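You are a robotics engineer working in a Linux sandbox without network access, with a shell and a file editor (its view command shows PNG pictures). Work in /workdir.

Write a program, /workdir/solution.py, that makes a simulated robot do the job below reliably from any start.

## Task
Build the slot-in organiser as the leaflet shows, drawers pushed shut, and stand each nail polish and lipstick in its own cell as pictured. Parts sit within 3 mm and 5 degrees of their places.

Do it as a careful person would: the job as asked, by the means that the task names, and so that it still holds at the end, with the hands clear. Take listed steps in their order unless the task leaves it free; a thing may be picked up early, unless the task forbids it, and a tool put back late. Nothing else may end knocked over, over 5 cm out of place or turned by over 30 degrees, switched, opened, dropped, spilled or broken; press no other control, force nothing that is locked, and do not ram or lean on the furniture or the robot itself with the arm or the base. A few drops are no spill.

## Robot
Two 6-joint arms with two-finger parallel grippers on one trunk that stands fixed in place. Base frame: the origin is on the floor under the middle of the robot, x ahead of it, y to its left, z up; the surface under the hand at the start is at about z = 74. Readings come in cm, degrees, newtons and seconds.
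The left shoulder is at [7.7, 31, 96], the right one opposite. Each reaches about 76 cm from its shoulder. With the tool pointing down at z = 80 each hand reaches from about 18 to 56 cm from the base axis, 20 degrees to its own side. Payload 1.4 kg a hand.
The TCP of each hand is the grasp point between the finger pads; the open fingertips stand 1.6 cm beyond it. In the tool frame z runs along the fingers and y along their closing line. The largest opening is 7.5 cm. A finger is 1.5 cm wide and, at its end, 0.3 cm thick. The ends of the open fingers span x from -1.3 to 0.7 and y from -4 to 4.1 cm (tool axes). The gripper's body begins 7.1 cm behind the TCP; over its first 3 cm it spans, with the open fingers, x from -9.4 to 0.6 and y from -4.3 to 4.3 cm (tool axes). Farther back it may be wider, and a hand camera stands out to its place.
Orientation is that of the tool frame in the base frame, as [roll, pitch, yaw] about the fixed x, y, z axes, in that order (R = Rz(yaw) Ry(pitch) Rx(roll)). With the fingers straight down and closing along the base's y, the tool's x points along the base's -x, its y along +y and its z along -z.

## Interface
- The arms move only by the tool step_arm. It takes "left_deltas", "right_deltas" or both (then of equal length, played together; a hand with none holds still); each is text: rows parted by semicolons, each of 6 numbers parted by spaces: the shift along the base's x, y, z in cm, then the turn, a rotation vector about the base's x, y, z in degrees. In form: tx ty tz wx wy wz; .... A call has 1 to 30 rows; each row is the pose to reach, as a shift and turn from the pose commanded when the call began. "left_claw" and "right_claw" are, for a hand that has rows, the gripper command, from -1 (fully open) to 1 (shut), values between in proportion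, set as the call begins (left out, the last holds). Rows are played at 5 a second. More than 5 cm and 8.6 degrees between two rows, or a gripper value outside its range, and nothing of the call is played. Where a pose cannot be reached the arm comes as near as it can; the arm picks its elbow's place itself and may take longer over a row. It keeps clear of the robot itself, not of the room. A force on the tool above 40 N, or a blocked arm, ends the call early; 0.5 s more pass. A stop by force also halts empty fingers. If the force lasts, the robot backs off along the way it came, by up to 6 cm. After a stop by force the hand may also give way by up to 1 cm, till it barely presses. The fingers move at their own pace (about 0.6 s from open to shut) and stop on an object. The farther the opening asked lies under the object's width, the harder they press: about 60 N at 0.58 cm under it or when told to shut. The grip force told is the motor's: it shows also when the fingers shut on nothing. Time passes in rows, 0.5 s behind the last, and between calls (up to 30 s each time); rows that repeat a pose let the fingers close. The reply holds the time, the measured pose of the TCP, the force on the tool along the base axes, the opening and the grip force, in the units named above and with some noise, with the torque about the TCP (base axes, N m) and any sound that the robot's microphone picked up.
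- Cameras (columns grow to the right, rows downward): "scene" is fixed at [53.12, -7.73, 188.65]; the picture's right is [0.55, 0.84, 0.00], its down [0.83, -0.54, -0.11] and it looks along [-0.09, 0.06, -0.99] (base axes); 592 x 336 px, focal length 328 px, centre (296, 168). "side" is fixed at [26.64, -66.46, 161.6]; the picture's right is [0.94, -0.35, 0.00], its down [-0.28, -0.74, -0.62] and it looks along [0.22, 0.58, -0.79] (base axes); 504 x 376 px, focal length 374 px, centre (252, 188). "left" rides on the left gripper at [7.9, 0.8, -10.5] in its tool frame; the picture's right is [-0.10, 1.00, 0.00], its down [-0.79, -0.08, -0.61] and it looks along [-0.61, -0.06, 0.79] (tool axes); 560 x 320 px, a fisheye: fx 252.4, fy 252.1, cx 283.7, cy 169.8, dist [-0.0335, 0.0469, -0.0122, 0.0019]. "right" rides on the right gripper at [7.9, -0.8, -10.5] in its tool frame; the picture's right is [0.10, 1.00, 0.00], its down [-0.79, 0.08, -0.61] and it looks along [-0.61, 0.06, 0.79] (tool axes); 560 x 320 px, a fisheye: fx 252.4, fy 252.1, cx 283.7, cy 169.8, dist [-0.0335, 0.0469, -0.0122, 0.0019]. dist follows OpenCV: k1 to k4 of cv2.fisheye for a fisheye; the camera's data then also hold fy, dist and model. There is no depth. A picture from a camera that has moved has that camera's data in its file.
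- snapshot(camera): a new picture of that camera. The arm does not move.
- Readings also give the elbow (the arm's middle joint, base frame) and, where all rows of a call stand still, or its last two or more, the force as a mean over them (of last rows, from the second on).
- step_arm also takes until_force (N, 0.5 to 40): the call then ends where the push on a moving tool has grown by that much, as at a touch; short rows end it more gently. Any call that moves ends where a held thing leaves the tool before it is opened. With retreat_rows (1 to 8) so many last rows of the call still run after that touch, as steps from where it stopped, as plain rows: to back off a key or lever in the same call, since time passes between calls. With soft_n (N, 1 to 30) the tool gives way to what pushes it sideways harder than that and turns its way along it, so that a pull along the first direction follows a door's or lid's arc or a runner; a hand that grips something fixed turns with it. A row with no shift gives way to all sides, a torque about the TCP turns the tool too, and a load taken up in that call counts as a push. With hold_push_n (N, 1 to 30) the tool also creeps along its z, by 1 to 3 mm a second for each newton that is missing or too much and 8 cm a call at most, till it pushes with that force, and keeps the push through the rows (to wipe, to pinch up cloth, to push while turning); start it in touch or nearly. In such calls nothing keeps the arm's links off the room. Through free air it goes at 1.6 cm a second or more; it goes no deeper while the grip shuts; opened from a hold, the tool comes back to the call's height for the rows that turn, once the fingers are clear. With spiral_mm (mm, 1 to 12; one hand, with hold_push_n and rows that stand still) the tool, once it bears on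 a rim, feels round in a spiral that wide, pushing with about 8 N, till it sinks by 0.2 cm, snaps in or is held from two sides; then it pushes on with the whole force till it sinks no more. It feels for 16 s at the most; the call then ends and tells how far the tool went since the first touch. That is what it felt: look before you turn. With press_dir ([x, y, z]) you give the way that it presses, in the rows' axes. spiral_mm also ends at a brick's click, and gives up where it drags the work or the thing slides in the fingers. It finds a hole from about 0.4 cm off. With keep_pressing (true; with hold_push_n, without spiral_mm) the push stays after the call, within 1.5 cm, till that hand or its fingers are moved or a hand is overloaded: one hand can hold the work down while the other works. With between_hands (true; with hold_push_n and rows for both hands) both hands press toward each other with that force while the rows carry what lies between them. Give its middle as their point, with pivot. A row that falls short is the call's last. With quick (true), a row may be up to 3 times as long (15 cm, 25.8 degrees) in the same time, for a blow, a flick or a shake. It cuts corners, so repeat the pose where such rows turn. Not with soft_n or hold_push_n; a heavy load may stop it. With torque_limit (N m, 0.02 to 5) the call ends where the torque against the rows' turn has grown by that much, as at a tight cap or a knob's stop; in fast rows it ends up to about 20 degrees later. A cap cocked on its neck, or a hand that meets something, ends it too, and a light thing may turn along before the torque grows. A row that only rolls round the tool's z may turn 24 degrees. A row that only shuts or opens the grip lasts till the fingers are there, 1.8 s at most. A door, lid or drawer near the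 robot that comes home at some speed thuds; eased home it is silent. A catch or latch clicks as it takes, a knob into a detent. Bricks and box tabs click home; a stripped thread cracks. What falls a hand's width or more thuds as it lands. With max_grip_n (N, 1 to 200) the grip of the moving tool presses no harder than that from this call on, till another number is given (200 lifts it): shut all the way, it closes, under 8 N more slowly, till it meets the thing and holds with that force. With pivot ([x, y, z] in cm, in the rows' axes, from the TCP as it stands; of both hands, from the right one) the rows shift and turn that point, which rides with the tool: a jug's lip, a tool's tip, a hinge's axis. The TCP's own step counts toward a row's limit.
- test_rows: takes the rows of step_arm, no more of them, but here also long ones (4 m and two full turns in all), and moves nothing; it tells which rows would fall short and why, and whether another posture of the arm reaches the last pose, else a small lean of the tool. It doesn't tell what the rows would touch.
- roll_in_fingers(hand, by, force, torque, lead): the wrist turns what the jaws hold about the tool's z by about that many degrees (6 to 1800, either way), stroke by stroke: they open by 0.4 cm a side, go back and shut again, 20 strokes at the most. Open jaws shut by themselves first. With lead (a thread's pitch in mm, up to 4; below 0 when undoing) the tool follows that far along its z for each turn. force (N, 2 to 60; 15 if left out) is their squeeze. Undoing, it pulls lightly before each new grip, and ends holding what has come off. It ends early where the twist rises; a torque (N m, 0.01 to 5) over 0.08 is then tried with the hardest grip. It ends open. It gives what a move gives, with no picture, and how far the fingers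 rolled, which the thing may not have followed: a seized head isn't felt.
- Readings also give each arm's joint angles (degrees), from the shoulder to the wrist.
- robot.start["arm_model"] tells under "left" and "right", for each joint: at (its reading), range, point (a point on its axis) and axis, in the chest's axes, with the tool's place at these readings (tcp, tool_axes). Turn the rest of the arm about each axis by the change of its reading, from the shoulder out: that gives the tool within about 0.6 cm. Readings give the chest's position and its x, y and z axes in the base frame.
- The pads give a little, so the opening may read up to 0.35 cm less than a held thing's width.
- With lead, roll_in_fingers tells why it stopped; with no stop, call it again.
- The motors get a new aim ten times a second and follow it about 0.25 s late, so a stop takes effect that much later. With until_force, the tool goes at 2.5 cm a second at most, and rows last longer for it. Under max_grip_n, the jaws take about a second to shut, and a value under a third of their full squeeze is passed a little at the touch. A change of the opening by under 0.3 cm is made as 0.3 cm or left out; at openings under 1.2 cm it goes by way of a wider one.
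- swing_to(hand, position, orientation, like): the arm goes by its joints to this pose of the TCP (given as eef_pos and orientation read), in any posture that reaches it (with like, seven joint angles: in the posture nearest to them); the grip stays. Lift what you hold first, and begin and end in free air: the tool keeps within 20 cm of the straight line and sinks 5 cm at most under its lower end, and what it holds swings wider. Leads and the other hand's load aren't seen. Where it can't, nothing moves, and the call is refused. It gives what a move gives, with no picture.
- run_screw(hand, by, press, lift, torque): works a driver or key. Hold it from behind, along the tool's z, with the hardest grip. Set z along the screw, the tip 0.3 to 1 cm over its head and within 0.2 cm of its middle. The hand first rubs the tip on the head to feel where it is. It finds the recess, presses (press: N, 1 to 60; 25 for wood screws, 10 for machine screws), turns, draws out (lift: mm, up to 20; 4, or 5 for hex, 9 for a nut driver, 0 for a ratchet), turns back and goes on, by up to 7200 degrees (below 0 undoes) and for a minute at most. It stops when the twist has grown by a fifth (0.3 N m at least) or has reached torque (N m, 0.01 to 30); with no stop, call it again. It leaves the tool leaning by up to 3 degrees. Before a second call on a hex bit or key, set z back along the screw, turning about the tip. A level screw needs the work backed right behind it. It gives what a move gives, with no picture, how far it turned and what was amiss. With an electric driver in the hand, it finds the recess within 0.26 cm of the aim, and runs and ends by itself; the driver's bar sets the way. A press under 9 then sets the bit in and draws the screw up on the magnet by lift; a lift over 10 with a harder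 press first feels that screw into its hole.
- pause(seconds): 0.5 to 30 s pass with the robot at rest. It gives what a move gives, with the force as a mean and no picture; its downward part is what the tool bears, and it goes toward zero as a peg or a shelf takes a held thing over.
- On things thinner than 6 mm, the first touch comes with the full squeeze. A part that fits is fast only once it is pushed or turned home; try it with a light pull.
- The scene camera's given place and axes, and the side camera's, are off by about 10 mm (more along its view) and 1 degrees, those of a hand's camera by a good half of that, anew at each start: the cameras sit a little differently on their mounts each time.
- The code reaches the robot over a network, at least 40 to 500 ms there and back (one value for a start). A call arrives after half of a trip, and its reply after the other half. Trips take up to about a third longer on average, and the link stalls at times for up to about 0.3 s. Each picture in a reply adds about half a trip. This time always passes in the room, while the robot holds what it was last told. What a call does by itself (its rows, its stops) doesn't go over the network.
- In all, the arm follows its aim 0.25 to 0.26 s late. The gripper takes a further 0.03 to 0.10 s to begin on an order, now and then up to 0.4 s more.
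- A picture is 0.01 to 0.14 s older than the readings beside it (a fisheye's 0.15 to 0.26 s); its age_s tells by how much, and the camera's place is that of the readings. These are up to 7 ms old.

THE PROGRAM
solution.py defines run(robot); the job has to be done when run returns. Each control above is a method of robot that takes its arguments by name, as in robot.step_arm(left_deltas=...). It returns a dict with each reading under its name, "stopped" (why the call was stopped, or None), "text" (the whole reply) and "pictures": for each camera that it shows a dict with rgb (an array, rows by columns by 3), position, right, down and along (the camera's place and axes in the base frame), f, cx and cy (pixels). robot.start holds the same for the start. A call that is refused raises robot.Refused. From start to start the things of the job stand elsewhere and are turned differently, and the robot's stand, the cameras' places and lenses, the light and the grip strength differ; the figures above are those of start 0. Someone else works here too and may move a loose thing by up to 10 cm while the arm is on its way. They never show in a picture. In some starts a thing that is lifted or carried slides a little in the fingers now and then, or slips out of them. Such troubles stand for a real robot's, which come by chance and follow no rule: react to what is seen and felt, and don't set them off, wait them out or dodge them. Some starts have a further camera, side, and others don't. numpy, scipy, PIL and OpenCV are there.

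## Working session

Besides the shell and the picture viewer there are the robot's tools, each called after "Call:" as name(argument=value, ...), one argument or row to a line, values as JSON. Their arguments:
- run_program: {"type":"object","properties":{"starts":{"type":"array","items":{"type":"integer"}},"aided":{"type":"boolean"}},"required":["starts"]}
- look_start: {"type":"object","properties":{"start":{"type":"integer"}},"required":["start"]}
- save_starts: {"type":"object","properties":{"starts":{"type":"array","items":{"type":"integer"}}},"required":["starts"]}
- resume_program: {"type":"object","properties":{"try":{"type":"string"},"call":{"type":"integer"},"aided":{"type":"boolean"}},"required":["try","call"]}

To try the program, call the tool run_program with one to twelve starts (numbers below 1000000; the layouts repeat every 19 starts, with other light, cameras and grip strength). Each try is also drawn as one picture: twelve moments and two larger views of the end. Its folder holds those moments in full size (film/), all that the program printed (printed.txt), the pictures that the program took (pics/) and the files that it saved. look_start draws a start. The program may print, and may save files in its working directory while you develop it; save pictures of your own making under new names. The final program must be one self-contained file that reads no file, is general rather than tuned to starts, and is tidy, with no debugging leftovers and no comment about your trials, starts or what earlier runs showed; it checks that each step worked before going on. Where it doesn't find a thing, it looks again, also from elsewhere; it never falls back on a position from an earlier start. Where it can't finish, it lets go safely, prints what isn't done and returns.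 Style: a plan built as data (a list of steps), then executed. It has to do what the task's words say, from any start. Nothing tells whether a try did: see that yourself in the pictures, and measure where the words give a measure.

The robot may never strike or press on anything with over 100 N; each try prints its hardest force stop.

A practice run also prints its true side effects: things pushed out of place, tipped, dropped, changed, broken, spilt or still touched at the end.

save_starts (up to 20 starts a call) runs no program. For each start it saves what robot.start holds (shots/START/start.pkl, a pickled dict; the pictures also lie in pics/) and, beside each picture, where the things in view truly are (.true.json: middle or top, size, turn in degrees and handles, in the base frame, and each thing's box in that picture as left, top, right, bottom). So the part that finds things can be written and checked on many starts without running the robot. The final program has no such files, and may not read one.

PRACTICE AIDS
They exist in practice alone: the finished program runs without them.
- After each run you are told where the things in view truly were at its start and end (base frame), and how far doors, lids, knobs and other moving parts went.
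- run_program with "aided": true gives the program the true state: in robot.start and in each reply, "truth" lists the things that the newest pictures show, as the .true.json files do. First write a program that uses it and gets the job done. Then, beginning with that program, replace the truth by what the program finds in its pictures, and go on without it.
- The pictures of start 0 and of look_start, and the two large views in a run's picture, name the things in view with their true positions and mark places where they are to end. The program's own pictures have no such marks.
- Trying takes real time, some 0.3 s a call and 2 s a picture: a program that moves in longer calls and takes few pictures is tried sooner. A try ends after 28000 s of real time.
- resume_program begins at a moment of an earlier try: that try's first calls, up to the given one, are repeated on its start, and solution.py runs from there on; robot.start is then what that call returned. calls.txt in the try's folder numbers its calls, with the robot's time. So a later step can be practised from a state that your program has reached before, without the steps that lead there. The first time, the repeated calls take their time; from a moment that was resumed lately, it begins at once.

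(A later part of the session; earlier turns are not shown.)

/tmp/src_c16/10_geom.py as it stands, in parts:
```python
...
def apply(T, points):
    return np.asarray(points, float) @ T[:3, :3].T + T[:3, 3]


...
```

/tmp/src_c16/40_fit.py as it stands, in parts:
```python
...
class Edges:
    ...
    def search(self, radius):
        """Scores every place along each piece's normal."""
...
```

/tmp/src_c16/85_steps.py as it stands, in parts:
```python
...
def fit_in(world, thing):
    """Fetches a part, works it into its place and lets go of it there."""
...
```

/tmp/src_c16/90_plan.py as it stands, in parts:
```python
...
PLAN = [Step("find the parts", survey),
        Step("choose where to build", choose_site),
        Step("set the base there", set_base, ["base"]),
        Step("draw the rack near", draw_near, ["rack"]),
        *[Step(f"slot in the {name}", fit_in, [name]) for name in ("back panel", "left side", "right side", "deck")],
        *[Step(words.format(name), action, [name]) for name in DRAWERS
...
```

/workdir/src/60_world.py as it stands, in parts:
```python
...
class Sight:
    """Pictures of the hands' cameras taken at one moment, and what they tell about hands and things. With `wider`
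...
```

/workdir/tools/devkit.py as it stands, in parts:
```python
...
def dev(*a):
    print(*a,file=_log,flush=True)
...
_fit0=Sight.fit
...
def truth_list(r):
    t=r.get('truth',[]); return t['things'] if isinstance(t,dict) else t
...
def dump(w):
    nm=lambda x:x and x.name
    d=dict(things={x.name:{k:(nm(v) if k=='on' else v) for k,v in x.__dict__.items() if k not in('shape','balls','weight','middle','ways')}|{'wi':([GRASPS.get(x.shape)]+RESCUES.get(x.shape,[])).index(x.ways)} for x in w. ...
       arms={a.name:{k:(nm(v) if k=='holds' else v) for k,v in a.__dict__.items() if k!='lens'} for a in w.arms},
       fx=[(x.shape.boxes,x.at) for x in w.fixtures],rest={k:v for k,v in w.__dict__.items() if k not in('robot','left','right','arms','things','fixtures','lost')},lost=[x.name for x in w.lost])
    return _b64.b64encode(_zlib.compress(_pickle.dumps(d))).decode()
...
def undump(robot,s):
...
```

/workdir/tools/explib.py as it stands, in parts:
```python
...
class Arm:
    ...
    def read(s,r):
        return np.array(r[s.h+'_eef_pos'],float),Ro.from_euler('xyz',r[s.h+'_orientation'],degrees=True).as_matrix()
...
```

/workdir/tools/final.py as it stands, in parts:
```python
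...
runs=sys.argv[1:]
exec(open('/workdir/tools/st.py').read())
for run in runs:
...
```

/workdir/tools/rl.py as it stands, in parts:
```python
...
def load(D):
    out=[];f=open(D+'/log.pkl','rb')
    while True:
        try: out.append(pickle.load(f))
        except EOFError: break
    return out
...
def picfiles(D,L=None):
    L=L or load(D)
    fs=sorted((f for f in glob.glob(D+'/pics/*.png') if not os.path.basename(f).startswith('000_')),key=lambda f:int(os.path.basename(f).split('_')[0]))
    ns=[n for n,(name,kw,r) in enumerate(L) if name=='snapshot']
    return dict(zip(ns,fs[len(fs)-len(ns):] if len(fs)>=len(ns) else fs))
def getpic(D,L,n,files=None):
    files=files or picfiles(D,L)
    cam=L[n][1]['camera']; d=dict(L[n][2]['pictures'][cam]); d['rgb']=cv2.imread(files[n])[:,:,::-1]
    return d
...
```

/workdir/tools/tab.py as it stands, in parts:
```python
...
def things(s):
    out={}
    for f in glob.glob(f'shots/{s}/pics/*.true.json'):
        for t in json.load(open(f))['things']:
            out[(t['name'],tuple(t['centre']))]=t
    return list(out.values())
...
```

View /workdir/runs/043_start66/L0610.jpg

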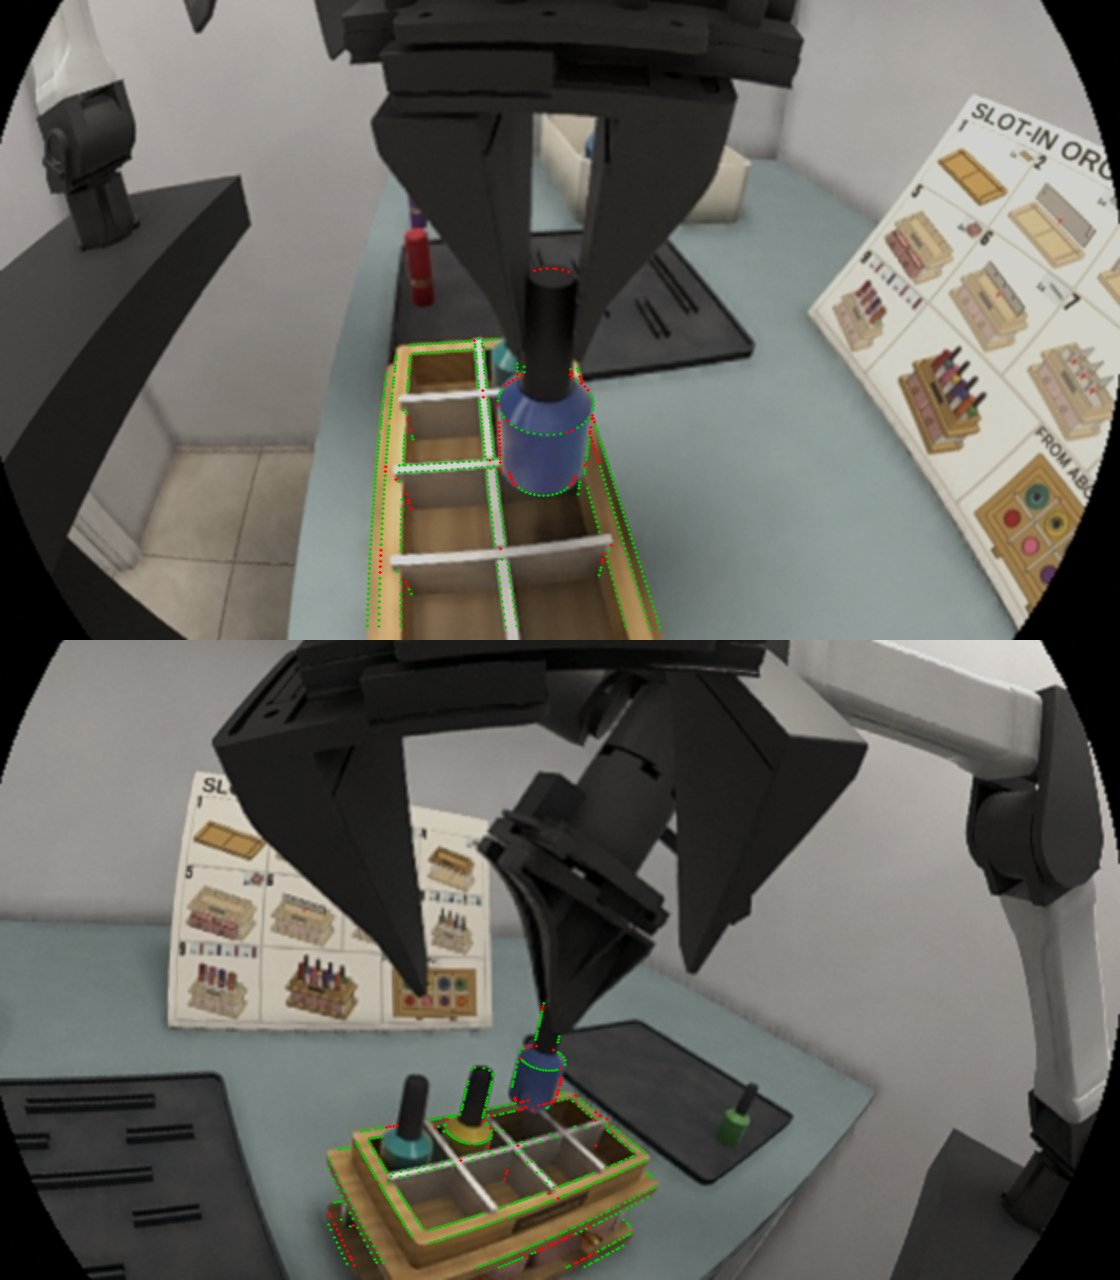

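```bash
cd /workdir; ls runs/043_start66/pics | wc -l; ls runs/043_start66/pics | grep png | tail -12 | tr '\n' ' '; python3 - <<'E'
import pickle
f=open('runs/043_start66/log.pkl','rb'); L=[]
while True:
    try: L.append(pickle.load(f))
    except EOFError: break
for n in (600,610,618,627):
    r=L[n][2]; t=r['truth']; t=t['things'] if isinstance(t,dict) else t
    print(n,L[n][0],[x for x in t if 'blue' in x['name']])
E
cat tools/rl.py | head -30
```

```text
586
846_left.png 850_left.png 856_left.png 857_right.png 859_left.png 860_right.png 864_left.png 865_right.png 869_left.png 870_right.png 873_left.png 874_right.png 600 snapshot [{'name': 'blue nail polish', 'centre': [44.4, 1.2, 85.2], 'size': [3.1, 3.0, 8.0], 'yaw': 72.0, 'tilt': 0, 'foot_top_z': [81.2, 89.2]}]
610 snapshot [{'name': 'blue nail polish', 'centre': [44.1, 1.0, 90.3], 'size': [3.1, 3.0, 8.0], 'yaw': 72.0, 'tilt': 1, 'foot_top_z': [86.3, 94.4]}]
618 snapshot [{'name': 'blue nail polish', 'centre': [44.1, 0.6, 85.3], 'size': [3.1, 3.0, 8.0], 'yaw': 71.0, 'tilt': 3, 'foot_top_z': [81.2, 89.4]}]
627 snapshot [{'name': 'blue nail polish', 'centre': [44.2, 1.1, 85.2], 'size': [3.1, 3.0, 8.0], 'yaw': 71.0, 'tilt': 0, 'foot_top_z': [81.2, 89.2]}]
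import pickle,cv2,json,numpy as np
def load(D):
    out=[];f=open(D+'/log.pkl','rb')
    while True:
        try: out.append(pickle.load(f))
        except EOFError: break
    return out
def picdata(D,n,cam):
    d=json.load(open(f'{D}/pics/{n:03d}_{cam}.json')); d['rgb']=cv2.imread(f'{D}/pics/{n:03d}_{cam}.png')[:,:,::-1]
    return d
def plot(series,out,W=1500,h=170):
    ims=[]
    cols=[(200,0,0),(0,0,220),(0,150,0),(0,140,200),(150,0,150)]
    for name,ys in series:
        im=np.full((h,W,3),255,np.uint8); lo=min(np.nanmin(y) for y in ys); hi=max(np.nanmax(y) for y in ys)+1e-9
        if lo<0<hi: cv2.line(im,(0,int(h-8-(0-lo)/(hi-lo)*(h-16))),(W,int(h-8-(0-lo)/(hi-lo)*(h-16))),(200,200,200))
        for y,c in zip(ys,cols):
            pts=np.c_[np.linspace(60,W-10,len(y)),h-8-(np.array(y)-lo)/(hi-lo)*(h-16)].astype(np.int32)
            cv2.polylines(im,[pts],False,c,1,cv2.LINE_AA)
            for p in pts: cv2.circle(im,tuple(int(x) for x in p),2,c,-1)
        cv2.putText(im,'%.2f'%hi,(2,14),0,.45,(0,0,0));cv2.putText(im,'%.2f'%lo,(2,h-4),0,.45,(0,0,0));cv2.putText(im,name,(2,h//2),0,.5,(0,0,0)); im[-1]=0
        ims.append(im)
    cv2.imwrite(out,np.vstack(ims))
import glob,os
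def picfiles(D,L=None):
    L=L or load(D)
    fs=sorted((f for f in glob.glob(D+'/pics/*.png') if not os.path.basename(f).startswith('000_')),key=lambda f:int(os.path.basename(f).split('_')[0]))
    ns=[n for n,(name,kw,r) in enumerate(L) if name=='snapshot']
    return dict(zip(ns,fs[len(fs)-len(ns):] if len(fs)>=len(ns) else fs))
def getpic(D,L,n,files=None):
```

```bash
cd /workdir; for d in runs/0{3[3-9],4[0-3]}_start*; do [ -f $d/dev.txt ] && awk -v d=$d '/^## /{p=($0~/polish/); s=$0} p&&/HAND_OVER/{h=1} p&&h&&/^  L[0-9]+ .* r\[.* l\[|^  L[0-9]+ .* l\[.* r\[/{print d,s,$1; h=0}' $d/dev.txt; done | head -20; sed -n 30,40p tools/rl.py; cat tools/crop.py
```

```text
runs/036_start61 ## 18 fit_in yellow polish 2 L593
runs/036_start64 ## 19 fit_in blue polish 4 L895
runs/036_start64 ## 20 fit_in green polish 1 L972
def getpic(D,L,n,files=None):
    files=files or picfiles(D,L)
    cam=L[n][1]['camera']; d=dict(L[n][2]['pictures'][cam]); d['rgb']=cv2.imread(files[n])[:,:,::-1]
    return d
def reading(L,n):
    while 'time_s' not in L[n][2]: n-=1
    return L[n][2]
import sys,cv2,numpy as np
# crop.py out file x0 y0 x1 y1 scale   (coords in the raw picture), draws ticks
out,f=sys.argv[1:3]; x0,y0,x1,y1=map(int,sys.argv[3:7]); sc=int(sys.argv[7])
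im=cv2.imread(f)[y0:y1,x0:x1]
im=cv2.resize(im,None,fx=sc,fy=sc,interpolation=cv2.INTER_CUBIC)
for x in range((x0+19)//20*20,x1,20):
    u=int((x-x0+.5)*sc); cv2.line(im,(u,0),(u,8),(0,255,255),1); cv2.putText(im,str(x),(u-12,20),0,.4,(0,255,255),1)
for y in range((y0+19)//20*20,y1,20):
    u=int((y-y0+.5)*sc); cv2.line(im,(0,u),(8,u),(0,255,255),1); cv2.putText(im,str(y),(10,u+4),0,.4,(0,255,255),1)
cv2.imwrite(out,im)
```

```bash
cd /workdir; python3 - <<'E'
import sys; sys.path.insert(0,'tools')
from rl import *
ims=[]
for D,ns in (('runs/036_start61',(592,593)),('runs/036_start64',(894,895)),('runs/036_start64',(971,972))):
    L=load(D); F=picfiles(D,L)
    ims.append(np.hstack([cv2.imread(F[n])[::-1,::-1] for n in ns]))
cv2.imwrite('/tmp/a.png',np.vstack(ims))
E
```

```text
Traceback (most recent call last):
  File "<stdin>", line 6, in <module>
KeyError: 592
```

View /tmp/a.png

```text
The path /tmp/a.png does not exist. Please provide a valid path.
```

```bash
cd /workdir; python3 - <<'E'
import sys; sys.path.insert(0,'tools')
from rl import *
ims=[]
for D,n in (('runs/036_start61',593),('runs/036_start64',895),('runs/036_start64',972)):
    im=cv2.imread(f'{D}/L{n:04d}.jpg'); print(im.shape)
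    ims.append(cv2.resize(im,None,fx=.5,fy=.5,interpolation=cv2.INTER_AREA))
cv2.imwrite('/tmp/a.png',np.hstack(ims))
E
```

```text
(1280, 1120, 3)
(1280, 1120, 3)
(1280, 1120, 3)
```

View /tmp/a.png

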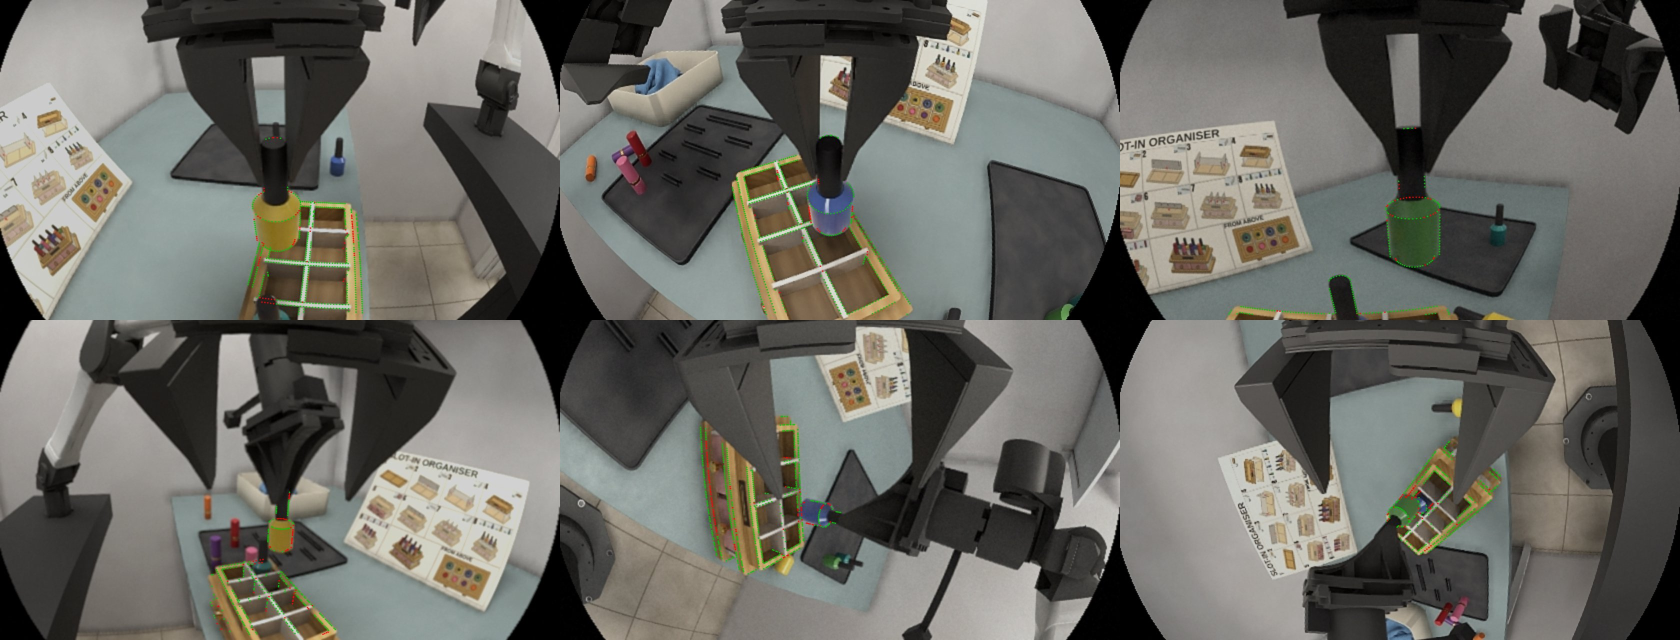

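```bash
cd /workdir; python3 - <<'E'
import sys; sys.path.insert(0,'tools')
from rl import *
D='runs/036_start64'; L=load(D); F=picfiles(D,L)
n=[k for k in (971,972) if k in F]; print(n,[F[k] for k in n])
a=cv2.imread(F[n[0]])[::-1,::-1][115:280,245:345]
a=cv2.resize(np.clip(a*1.8,0,255).astype(np.uint8),None,fx=6,fy=6,interpolation=cv2.INTER_CUBIC)
b=cv2.imread(f'{D}/L0972.jpg')[230:560,490:690]
b=cv2.resize(b,None,fx=3,fy=3,interpolation=cv2.INTER_CUBIC)
cv2.imwrite('/tmp/a.png',np.hstack([a,b]))
E
```

```text
[] []Traceback (most recent call last):
  File "<stdin>", line 5, in <module>
IndexError: list index out of range
```

View /tmp/a.png

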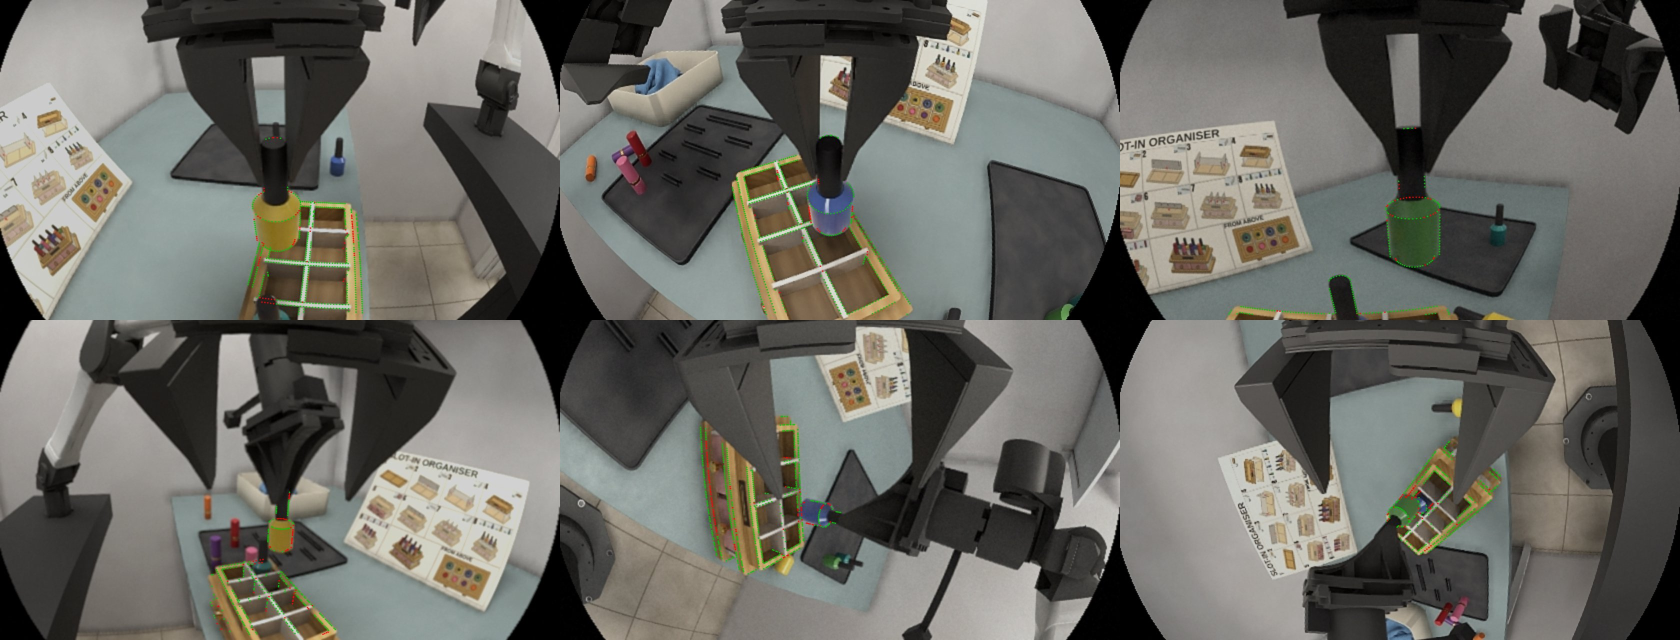

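```bash
cd /workdir; python3 - <<'E'
import sys; sys.path.insert(0,'tools')
from rl import *
D='runs/036_start64'; L=load(D); F=picfiles(D,L)
print(len(L),sorted(F)[-5:], open(D+'/dev.txt').readline())
off=int(open(D+'/dev.txt').read().split('call ')[1].split()[0]) if 0 else None
import re
first=int(re.search(r'[Lc](\d+) ',open(D+'/dev.txt').read())[1]); print(first, sorted(F)[:3], F[sorted(F)[0]])
b=cv2.imread(f'{D}/L0972.jpg')[230:560,490:690]
b=cv2.resize(np.clip(b*1.7,0,255).astype(np.uint8),None,fx=3,fy=3,interpolation=cv2.INTER_CUBIC)
c=cv2.imread('runs/043_start66/L0610.jpg')[230:560,450:650]
c=cv2.resize(np.clip(c*1.4,0,255).astype(np.uint8),None,fx=3,fy=3,interpolation=cv2.INTER_CUBIC)
cv2.imwrite('/tmp/a.png',np.hstack([b,c]))
E
```

```text
1266 [] ## 0 survey 0
Traceback (most recent call last):
  File "<stdin>", line 7, in <module>
IndexError: list index out of range
```

View /tmp/a.png

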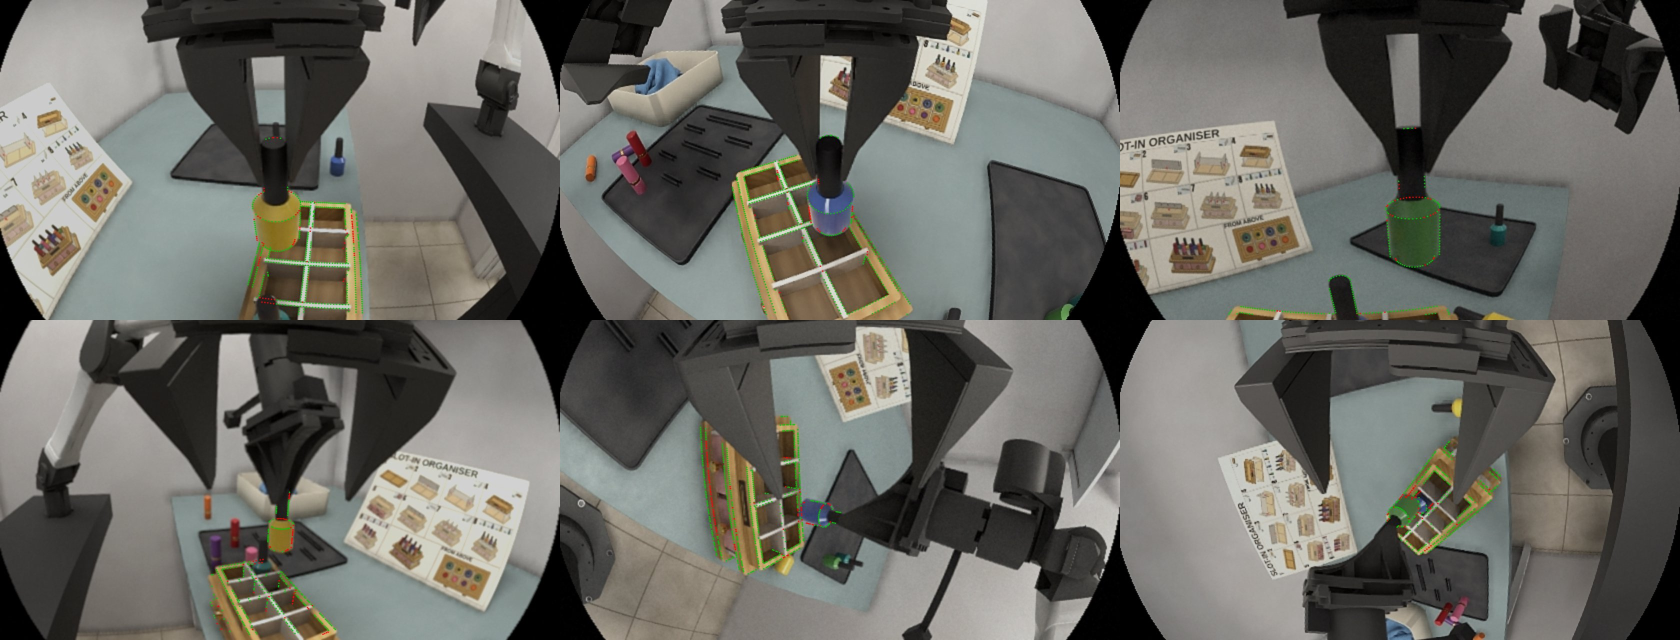

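```bash
cd /workdir; df -h /workdir | tail -1; python3 - <<'E'
import cv2,numpy as np
b=cv2.imread('runs/036_start64/L0972.jpg')[230:560,490:690]
b=cv2.resize(np.clip(b*1.7,0,255).astype(np.uint8),None,fx=3,fy=3,interpolation=cv2.INTER_CUBIC)
c=cv2.imread('runs/043_start66/L0610.jpg')[230:560,450:650]
c=cv2.resize(np.clip(c*1.4,0,255).astype(np.uint8),None,fx=3,fy=3,interpolation=cv2.INTER_CUBIC)
cv2.imwrite('/tmp/b.png',np.hstack([b,c])); print('ok')
E
```

```text
/dev/vda        252G  4.4G   77G   6% /
ok
```

View /tmp/b.png

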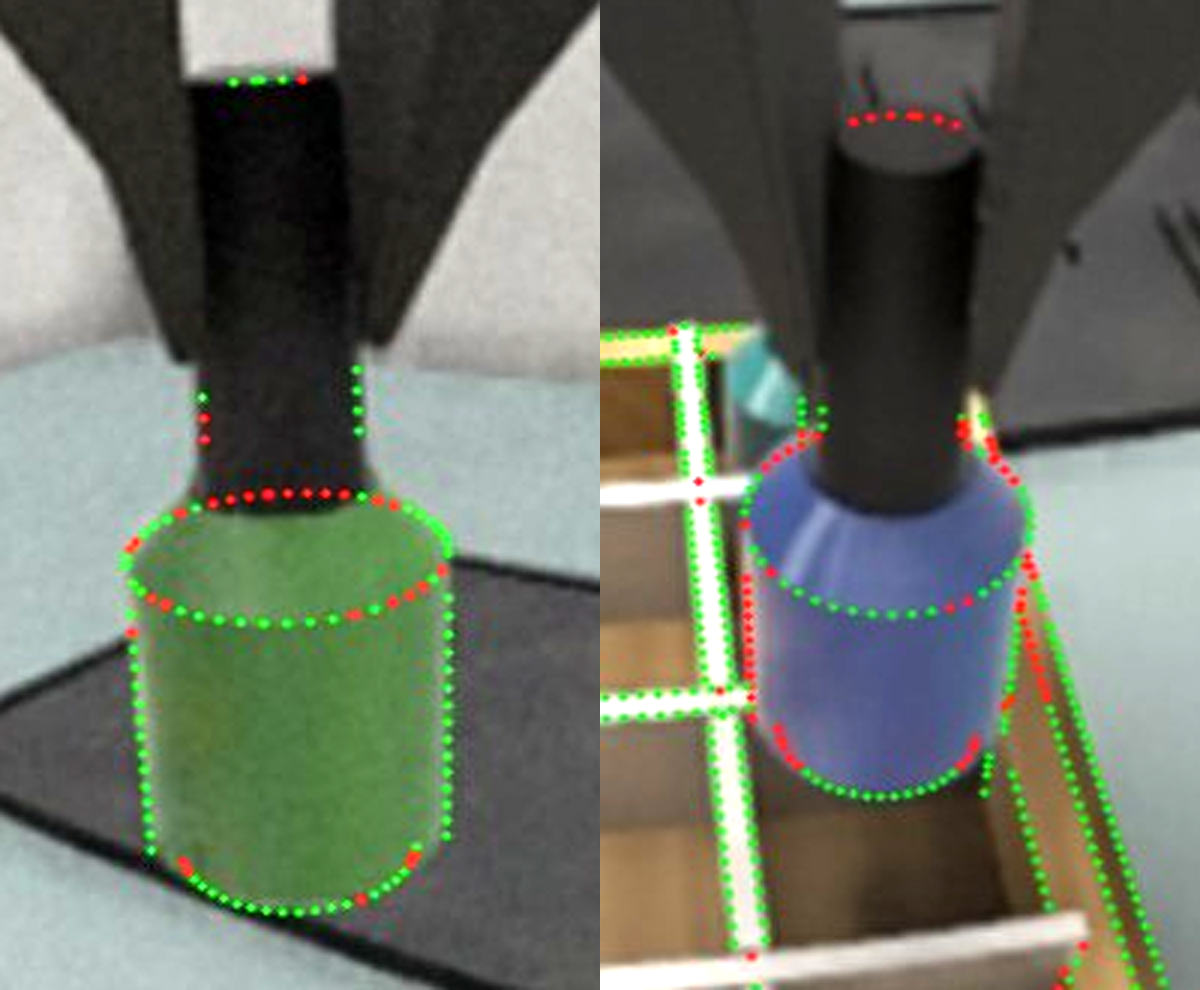

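```bash
cd /workdir; cat tools/replay.py | cut -c1-200; cat tools/st.py | cut -c1-200; sed -n 95,247p src/40_fit.py
```

```text
"""replay.py run_dir script.py : runs current code against the logged pictures"""
import sys,os,pickle,glob
sys.path.insert(0,'/workdir/tools')
from rl import *
class Replay:
    class Refused(Exception): pass
    def __init__(s,D,at=0):
        s.D=D; s.L=load(D); s.files=picfiles(D,s.L); s.start=s.L[0][2]; s.i=at
    def step_arm(s,**k):
        if s.i+1<len(s.L) and s.L[s.i+1][0]=='step_arm': s.i+=1
        return reading(s.L,s.i)
    def snapshot(s,camera):
        j=s.i+1
        while j<len(s.L) and not(s.L[j][0]=='snapshot' and s.L[j][1]['camera']==camera): j+=1
        if j>=len(s.L): raise SystemExit('out of pictures')
        s.i=j; return {'pictures':{camera:getpic(s.D,s.L,j,s.files)}}
def source(*scripts):
    return ''.join(open(f).read() for f in sorted(glob.glob('/workdir/src/*.py'))+['/workdir/tools/devlog.py','/workdir/tools/devkit.py']+list(scripts))
if __name__=='__main__':
    D=os.path.abspath(sys.argv[1]); src=source(*map(os.path.abspath,sys.argv[2:])); out='/workdir/v/re_'+D.split('start')[-1]; os.makedirs(out,exist_ok=True); os.chdir(out)
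    open('all.py','w').write(src); g={}; exec(compile(src,out+'/all.py','exec'),g); g['run'](Replay(D))
"""helpers to load a dumped state"""
import sys,os,glob
sys.path.insert(0,'/workdir/tools'); os.makedirs('/tmp/st',exist_ok=True); os.chdir('/tmp/st')
for _f in sorted(glob.glob('/workdir/src/*.py'))+['/workdir/tools/devlog.py','/workdir/tools/devkit.py']: exec(compile(open(_f).read(),_f,'exec'))
class Rb: n=0; last={}
def state(run,tag): return undump(Rb(),open('/workdir/runs/'+run+'/state_%s.txt'%tag).read().split('\n')[1])
from rl import load,picfiles,getpic
def pics(run,*ns):
    D='/workdir/runs/'+run; L=load(D); F=picfiles(D,L); out={}
    for n in ns: out[L[n][1]['camera']]=Picture(getpic(D,L,n,F))
    return out
def relook(w,run,ns,things):
    P=pics(run,*ns); d={}
    for cam,p in P.items():
        a=getattr(w,cam); p.balance(np.median(w.tints[cam],0)); a.read=p.T@inv(a.given_mount); d[a]=p
    return Sight(w,d,things)
def show(s): print(' '.join('%s%s'%(a.name[0],f(offset(a.T,s.nodes[a].T))) for a in s.views),'|',' '.join('%s %.2f/%d'%(short(x.name),*s.alone[x]) for x in s.things if s.alone[x][1]>3))
        return clear

    def search(self, radius):
        """Scores every place along each piece's normal."""
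        picture, material = self.view.what, self.body.what.material
        self.places = np.arange(-radius - 3, radius + 3.01, self.FINE)
        line = self.pixels[:, None] + self.places[:, None] * self.normal[:, None]
        side = 1.3 * self.normal[:, None, ::-1] * (1, -1)
        colours = sum(picture.colours(line + k * side) for k in (-1, 0, 1)) / 3
        change = ndimage.gaussian_filter1d(colours, 0.6 / self.FINE, axis=1, order=1, mode="nearest") / self.FINE
        self.strength = np.linalg.norm(change, axis=-1) / math.sqrt(3)
        own = likeness(material, colours, faint=self.body.shaded)
        if material in PAINTS:
            own = np.maximum(own, 0.5 * likeness(material, colours, faint=True))
            own = np.where(self.kind == CAP, likeness("dark", colours), own)
        glossy = (self.kind == CAP) | (self.kind == BRIGHT) & (material == "rose")
        if glossy.any():
            own = np.maximum(own, glossy * likeness("white", colours))
        beyond = np.roll(own, -round(2.5 / self.FINE), axis=1) * (material == "dark")
        own = np.roll(own, round(2 / self.FINE), axis=1) * (1 - beyond)
        outer = 0.2 - (change @ CONTRAST[material]) / (self.strength + 1) if material in CONTRAST else 1
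        falls = np.where(self.kind == BRIGHT, -change.mean(-1) / (self.strength + 1), outer)
        if self.body.shaded:
            falls = np.where((self.kind == BRIGHT) & (material == "wood"), falls, outer)
        gate = (0.1 + 0.9 * own) * (0.05 + 0.95 * ramp(falls, 0.0, 0.3)) * picture.inside(line)
        crest = self.strength / (ndimage.maximum_filter1d(self.strength, round(3 / self.FINE) + 1, axis=1) + 1e-6)
        self.score = gate * crest**4 * self.strength**2 / (self.strength**2 + (8 if self.body.shaded else 20))

    def nearest(self, width):
        """For each piece the best edge near it: its distance in pixels and its score."""
        s = self.strength
        peak = (s[:, 1:-1] >= s[:, :-2]) & (s[:, 1:-1] > s[:, 2:])
        nearness = 1 / (1 + (self.places[1:-1] / (width + self.slop)) ** 2)
        k = np.argmax(peak * self.score[:, 1:-1] * nearness, axis=1) + 1
        rows = np.arange(len(k))
        a, b, c = s[rows, k - 1], s[rows, k], s[rows, k + 1]
        between = np.clip(0.5 * (a - c) / np.minimum(a - 2 * b + c, -1e-6), -1, 1)
        return self.places[k] + between * self.FINE, self.score[rows, k] * peak[rows, k - 1]

    def jacobian(self, slots):
        """How far each piece moves along its normal for steps of the free nodes."""
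        J = np.zeros((len(self.p), 6 * len(slots)))
        world, pull = apply(self.body.T, self.p), self.slope @ self.view.T[:3, :3].T
        for node, sign in ((self.body.node, 1), (self.view.node, -1)):
            if node in slots:
                local, along = apply(inv(node.T), world), pull @ node.T[:3, :3]
                J[:, slots[node]] += sign * np.c_[along, np.cross(local, along) * RAD]
        return J


class Fit:
    """Finds the poses of free nodes from the edges of bodies in views and from ties between nodes."""

    def __init__(self):
        self.slots, self.ties, self.sights, self.edges = {}, [], [], []
        self.random = np.random.default_rng(0)

    def tie(self, node, to, at, spread, pivot=None):
        """Frees a node: it lies near `at` on the node `to` (None for the room). The spread is six deviations or
        a covariance, in the node's axes moved by `pivot`."""
        self.slots.setdefault(node, slice(6 * len(self.slots), 6 * len(self.slots) + 6))
        root = np.diag(spread) if np.ndim(spread) == 1 else np.linalg.cholesky(spread)
        self.ties.append((node, to, at, np.linalg.inv(root), np.eye(4) if pivot is None else pivot))

    def see(self, view, bodies, screens=()):
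        hiding = [b for b in list(bodies) + list(screens) if hasattr(b.what, "hides")]
        self.sights += [(view, body, hiding) for body in bodies]

    def _prior(self):
        A, r = np.zeros((6 * len(self.ties), 6 * len(self.slots))), np.zeros(6 * len(self.ties))
        for index, (node, to, at, stiffness, pivot) in enumerate(self.ties):
            rows, home = slice(6 * index, 6 * index + 6), (at if to is None else to.T @ at) @ pivot
            r[rows] = -stiffness @ offset(home, node.T @ pivot)
            A[rows, self.slots[node]] = stiffness @ adjoint(inv(pivot))
            if to in self.slots:
                A[rows, self.slots[to]] -= stiffness @ adjoint(inv(home) @ to.T)
        return A.T @ A, A.T @ r

    def _move(self, x):
        for node, slot in self.slots.items():
            node.T = node.T @ step(x[slot])

    def _look(self, radius):
        self.edges = [e for e in (Edges(*sight) for sight in self.sights) if len(e.p)]
        for e in self.edges:
            e.search(radius)
        return bool(self.edges)

    def sweep(self, radius=24, tries=1200):
        """Tries many poses within the ties and moves to the one that lays most pieces on edges."""
        if not self._look(radius):
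            return self
        H, g = self._prior()
        J = np.vstack([e.jacobian(self.slots) for e in self.edges])
        score = np.vstack([e.score * e.weight[:, None] for e in self.edges])
        some = np.linspace(0, len(J) - 1, min(len(J), 220)).astype(int)
        J, score = J[some], score[some] * 100 / len(some)
        root, home = np.linalg.cholesky(np.linalg.inv(H)), np.linalg.solve(H, g)
        reach, axes = np.linalg.svd(J @ root, full_matrices=False)[1:]
        root = root @ axes[reach > 0.3 * math.sqrt(len(J))].T
        if not root.shape[1]:
            return self
        moves, rest = J @ root / Edges.FINE, J @ home / Edges.FINE + (score.shape[1] - 1) / 2
        rows = np.arange(len(J))
        crowd = self.random.normal(size=(2 * tries, root.shape[1]))
        crowd[0] = np.linalg.lstsq(J @ root, -J @ home, rcond=None)[0]
        shape = np.linalg.cholesky(np.linalg.inv(moves.T @ moves * Edges.FINE**2 / len(J) + np.eye(root.shape[1]) * 4))
        for blur in (4.0, 3.0, 2.2, 1.6, 1.2, 0.9, 0.7):
            bell = np.exp(-0.5 * (np.arange(-24, 25) * Edges.FINE / blur) ** 2)
            wide = ndimage.grey_dilation(np.log(score + 1e-3), structure=np.log(bell + 1e-9)[None], mode="nearest")
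            wide = np.exp(wide)
            wide[:, [0, -1]] = 0
            at = np.clip(np.rint(crowd @ moves.T + rest).astype(int), 0, wide.shape[1] - 1)
            merit = wide[rows, at].sum(1) - 0.4 * (crowd**2).sum(1)
            best = crowd[np.argsort(-merit)[:tries // 30]]
            jitter = self.random.normal(size=(tries, root.shape[1])) @ shape.T
            crowd = np.vstack([best, np.repeat(best, 30, 0) + jitter * blur * self.random.uniform(0.1, 0.7, (tries, 1))])
        self._move(home + root @ best[0])
        return self

    def refine(self, widths=(2.0, 1.2, 0.8, 0.6)):
        """Draws the pieces onto the edges next to them."""
        for width in widths:
            H, g = self._prior()
            self.covariance = np.linalg.inv(H)
            if not self._look(max(3, round(2.5 * width))):
                break
            J = np.vstack([e.jacobian(self.slots) for e in self.edges])
            d, score = np.hstack([e.nearest(width) for e in self.edges])
            weight, x = score * np.concatenate([e.weight for e in self.edges]), np.zeros(len(g))
            reach = width + np.concatenate([np.full(len(e.p), e.slop) for e in self.edges])
            for _ in range(6):
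                w = weight / (1 + ((d - J @ x) / reach) ** 2) ** 2
                self.covariance = np.linalg.inv(H + J.T @ (J * w[:, None]))
                x = self.covariance @ (g + J.T @ (w * d))
            self._move(x)
        return self

    def support(self, body=None, view=None):
        """The share of a body's visible pieces that lie on an edge, and their number."""
        hits = count = 0.0
        for e in self.edges:
            if body in (None, e.body) and view in (None, e.view):
                d, score = e.nearest(0.8)
                hits += (e.weight * ramp(score, 0.1, 0.4) * ramp(np.abs(d) - e.slop, 1.4, 0.7)).sum()
                count += e.weight.sum()
        return hits / max(count, 1e-6), count

    def doubt(self, node):
        """The covariance that is left in a node's pose, in its own axes."""
        return self.covariance[self.slots[node], self.slots[node]]
```

```bash
cd /workdir; cat src/90_plan.py src/88_recover.py | cut -c1-160; sed -n 40,94p src/40_fit.py
```

```text
# ----------------------------------------------------------------------------------------------
# The plan
# ----------------------------------------------------------------------------------------------

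# A step is vital if the later ones build on it.
Step = collections.namedtuple("Step", "words action things vital", defaults=[(), True])
PLAN = [Step("find the parts", survey),
        Step("choose where to build", choose_site),
        Step("set the base there", set_base, ["base"]),
        Step("draw the rack near", draw_near, ["rack"]),
        *[Step(f"slot in the {name}", fit_in, [name]) for name in ("back panel", "left side", "right side", "deck")],
        *[Step(words.format(name), action, [name]) for name in DRAWERS
          for words, action in (("slide in the {}", fit_in), ("push the {} shut", push_shut))],
        *[Step(f"slot in the {place} divider", fit_in, [place + " divider"]) for place in ("long", "left", "right", "middle")],
        Step("put the rack back", put_back, ["rack"], vital=False),
        *[Step(f"stand the {name} in its cell", fit_in, [name], vital=False) for name in POLISHES + LIPSTICKS],
        Step("take the hands clear", stand_back)]
ATTEMPTS = 9


def carry_out(world, step, trouble):
    """Does one step; after a trouble it takes stock and tries again. Gives the last trouble if it does not work out."""
    count = 0
    while count < ATTEMPTS:
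        try:
            if trouble:
                regroup(world, step, trouble, count)
            step.action(world, *map(world.things.get, step.things))
            return None
        except Exception as error:
            trouble = error
            count += 4 if isinstance(error, Missing) else 1
    return trouble


def run(robot):
    world, trouble, undone = World(robot), None, []
    for index, step in enumerate(PLAN):
        trouble = carry_out(world, step, trouble)
        if trouble:
            print(f"Could not {step.words}: {trouble}.")
            undone += PLAN[index:] if step.vital else [step]
            if step.vital:
                give_up(world)
                break
    print("Not done: " + "; ".join(step.words for step in undone) + "." if undone else "The organiser is built and filled.")


# ----------------------------------------------------------------------------------------------
# Getting over troubles
# ----------------------------------------------------------------------------------------------


def let_fall(world, arm):
    """Notes where a part that has slipped out of a hand may have landed. Tells whether that is its place."""
    thing, arm.holds = arm.holds, None
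    parent, at = PLACES[thing.name]
    turned = min(thing.ways.turns, key=lambda T: apart(seat_of(world, thing) @ T, thing.T)[1])
    miss = offset(seat_of(world, thing) @ turned, thing.T)
    if np.linalg.norm(miss[:2]) < 1 and miss[2] < 4.5 and np.linalg.norm(miss[3:]) < 10:
        thing.unchecked = at @ turned
        thing.put(world[parent], thing.unchecked, LET_GO)
        return True
    thing.upset = True
    thing.put(None, flat(*thing.centre[:2], world.floor(thing.centre), yaw_of(thing.T)), FALLEN)
    return False


def seek(world, thing, loose):
    """Finds a thing anew that is not where it was taken to be; one that may be loose, when lost again, in any pose."""
    thing.losses += 1
    if loose and thing.losses > 1 and not thing.held and thing.at is not None:
        thing.upset, thing.unchecked = True, None
        thing.put(None, thing.T, FALLEN)
    if thing.on is world["rack"]:
        thing.put(thing.on, shift(*RAILS[thing.name][1:], TRAY_FLOOR), LEANING)
    while isinstance(thing.on, Thing):
        thing = thing.on
    if thing.held:
        thing.spread = 1.5 * IN_HAND
    else:
        thing.upset |= isinstance(thing.shape, Round)
        locate(world, thing)


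def regroup(world, step, trouble, count):
    """Frees the hands after a step has failed so many times, and brings what is known of the room up to date."""
    for arm in filter(slipped, world.arms):
        thing = arm.holds
        if not let_fall(world, arm):
            world.lost.append(thing)
    if isinstance(trouble, Lost) and trouble.thing not in world.lost:
        world.lost.append(trouble.thing)
    for arm in sorted(world.arms, key=lambda each: -world.gaps(each.laden(each.T)).min()):
        crowded = between_arms(world, arm, [arm.T])[0] < ARMS_APART
        if arm.adrift:
            if not arm.holds:
                world.grip(arm, min(OPEN, arm.opening + 1.2))
            if not crowded:
                world.back_off(arm)
        if not isinstance(trouble, Lost) and not resting(arm):
            world.look([arm], [arm.holds] * bool(arm.holds) + world.near(arm.T[:3, 3])).adopt()
        if not arm.holds and (crowded or count > 2):
            rest(world, arm)
    for arm in world.arms:
        if arm.adrift:
            world.back_off(arm)
        if arm.holds and arm.holds.name not in step.things:
            park(world, arm.holds)
    while world.lost:
        thing = world.lost[-1]
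        try:
            seek(world, thing, step.action is fit_in and thing.name in step.things)
        except Missing:
            if thing.name in step.things or not isinstance(thing.shape, Round):
                raise
            thing.at = None
        world.lost.pop()


def give_up(world):
    """Sets down what the hands hold, puts the rack back and takes the hands clear, as far as each can be done."""
    chores = [(park, arm.holds) for arm in world.arms if arm.holds]
    chores += [(put_back, world["rack"])] * (world.site is not None) + [(rest, arm) for arm in world.arms]
    for chore, subject in chores:
        try:
            chore(world, subject)
        except Exception as trouble:
            print(f"Also not done: {trouble}.")

    def __init__(self, T):
        self.T = np.array(T, float)


class Body:
    """A shape or a picture that rides on a node."""

    def __init__(self, what, node, at=None, shaded=False):
        self.what, self.node, self.at, self.shaded = what, node, np.eye(4) if at is None else at, shaded

    @property
    def T(self):
        return self.node.T @ self.at


class Edges:
    """The visible edge pieces of one body in one view, and how well the picture fits beside each."""

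    FINE = 0.5

    def __init__(self, view, body, screens):
        self.view, self.body, self.slop = view, body, 0.7 * isinstance(body.what, Round)
        picture, to_camera = view.what, inv(view.T) @ body.T
        p, t, out, inward, kind = body.what.outline(inv(to_camera)[:3, 3])
        P = apply(to_camera, p)
        pixels = picture.project(P)
        keep = picture.inside(pixels, 5) & (P[:, 2] > 1)
        world = apply(body.T, p + 0.02 * out)
        for screen in screens:
            if keep.any():
                back = inv(screen.T)
                keep[keep] = ~screen.what.hides(apply(back, view.T[:3, 3]), apply(back, world[keep]))
        p, t, inward, kind, P, pixels = (a[keep] for a in (p, t, inward, kind, P, pixels))
        slope = np.stack([(picture.project(P + d) - pixels) / 1e-3 for d in 1e-3 * np.eye(3)], -1)
        run = np.einsum("nij,nj->ni", slope, t @ to_camera[:3, :3].T)
        normal = unit(run[:, ::-1] * (1, -1))
        normal *= np.where(np.einsum("ni,nij,nj->n", normal, slope, inward @ to_camera[:3, :3].T) > 0, -1, 1)[:, None]
        weight = np.minimum(1, np.linalg.norm(run, axis=1) / 16) * self._clear(p, t, pixels, normal)
        keep = np.diff(np.floor(np.cumsum(np.minimum(1, 2 * weight))), prepend=0) > 0
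        self.p, self.kind, self.pixels, self.normal = p[keep], kind[keep, None], pixels[keep], normal[keep]
        self.weight = np.maximum(weight[keep], 0.5)
        self.slope = np.einsum("ni,nij->nj", self.normal, slope[keep])

    @staticmethod
    def _clear(p, t, pixels, normal):
        """Low for pieces that another edge runs close beside."""
        clear = np.ones(len(p))
        if len(p) > 1:
            i, j = cKDTree(pixels).query_pairs(5.0, output_type="ndarray").T
            gap = np.abs(((pixels[j] - pixels[i]) * normal[i]).sum(1))
            other = np.linalg.norm(np.cross(p[j] - p[i], t[i]), axis=1) > 0.15
            beside = other & (np.abs((normal[i] * normal[j]).sum(1)) > 0.9)
            for k in (i, j):
                np.minimum.at(clear, k[beside], 0.15 + 0.85 * ramp(gap[beside], 2.0, 3.5))
```

```bash
cd /workdir; cat > tools/grab.py <<'E'
"""grab.py out run... : replays each bottle step up to its first look at the held bottle, saves that look"""
import sys,pickle
args=sys.argv[1:]
exec(open('/workdir/tools/st.py').read())
from replay import Replay
class Stop(BaseException): pass
class Rp(Replay):
    n=property(lambda s:s.i); last=property(lambda s:s.L[s.i][2])
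out=[]
def _fit(self):
    _fit0(self)
    for x in self.things:
        if isinstance(x.shape,Round) and x.name==want and (x.held and len(self.views)>1 or not x.held):
            tr=[t for t in truth_list(R.last)]
            c=apply(self.nodes[x].T,x.middle); key=x.name.split()[-1]
            t=min([t for t in tr if key in t['name'] and 'centre' in t] or [None],key=lambda t:t and np.linalg.norm(c-t['centre']))
            dk=[t for t in tr if 'deck' in t['name']]
            out.append(dict(run=run,n=R.i,name=x.name,held=x.held,own=x.held and x.on.name,at=x.at,pivot=x.pivot,spread=x.spread,
               views={a.name:(getpic(R.D,R.L,max(k for k in R.files if k<=R.i and R.L[k][1]['camera']==a.name),R.files),np.median(w.tints[a.name],0),self.views[a].T) for a in self.views},
               hands={a.name:(self.nodes[a].T,a.opening) for a in w.arms},T=self.nodes[x].T,truth=t,
               deck=dk and apply(self.nodes[w['deck']].T,w['deck'].middle)-dk[0]['centre']))
            if x.held: raise Stop
    return self
Sight.fit=_fit
from rl import getpic
for run in args[1:]:
    R=Rp('/workdir/runs/'+run)
    for k in range(17,25):
        try: n,s=open('/workdir/runs/%s/state_%d.txt'%(run,k)).read().split('\n')
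        except OSError: continue
        R.i=int(n); w=undump(R,s); want=PLAN[k].things[0]
        try: fit_in(w,w[want])
        except Stop: o=out[-1]; print(run,want,R.i,f(apply(o['T'],w[want].middle)-o['truth']['centre']) if o['truth'] else None,flush=True)
        except BaseException as e: print(run,want,'ERR',repr(e)[:80],flush=True)
pickle.dump(out,open(args[0],'wb'))
E
(timeout 560 python3 tools/grab.py /tmp/gA.pkl 043_start{65,66,67,69,70} > /tmp/gA.txt 2>&1 &  timeout 560 python3 tools/grab.py /tmp/gB.pkl 043_start{71,72,73,74,75,76} > /tmp/gB.txt 2>&1; wait); tail -n 12 /tmp/gA.txt; grep -c ERR /tmp/g?.txt; wc -l /tmp/g?.txt
```

```text
043_start69 red lipstick 695 [-0.32 -0.63 -0.03]
043_start69 pink lipstick 726 [-0.24 -4.93 9.72]
043_start69 purple lipstick 765 [-0.81 -9.50 9.67]
043_start69 orange lipstick 793 [-0.89 -13.43 8.97]
043_start70 teal polish 694 [-0.28 -0.29 -0.04]
043_start70 yellow polish 728 [-0.32 -0.23 -0.01]
043_start70 blue polish 757 [-0.34 -0.22 0.06]
043_start70 green polish 787 [-0.49 -0.47 -0.02]
043_start70 red lipstick 813 [-0.22 -0.33 0.04]
043_start70 pink lipstick 853 [-3.78 -3.71 9.61]
043_start70 purple lipstick 882 [-7.46 -5.59 9.28]
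043_start70 orange lipstick 923 [-10.61 -8.88 8.96]
/tmp/gA.txt:3
/tmp/gB.txt:0
  40 /tmp/gA.txt
  48 /tmp/gB.txt
  88 total
```

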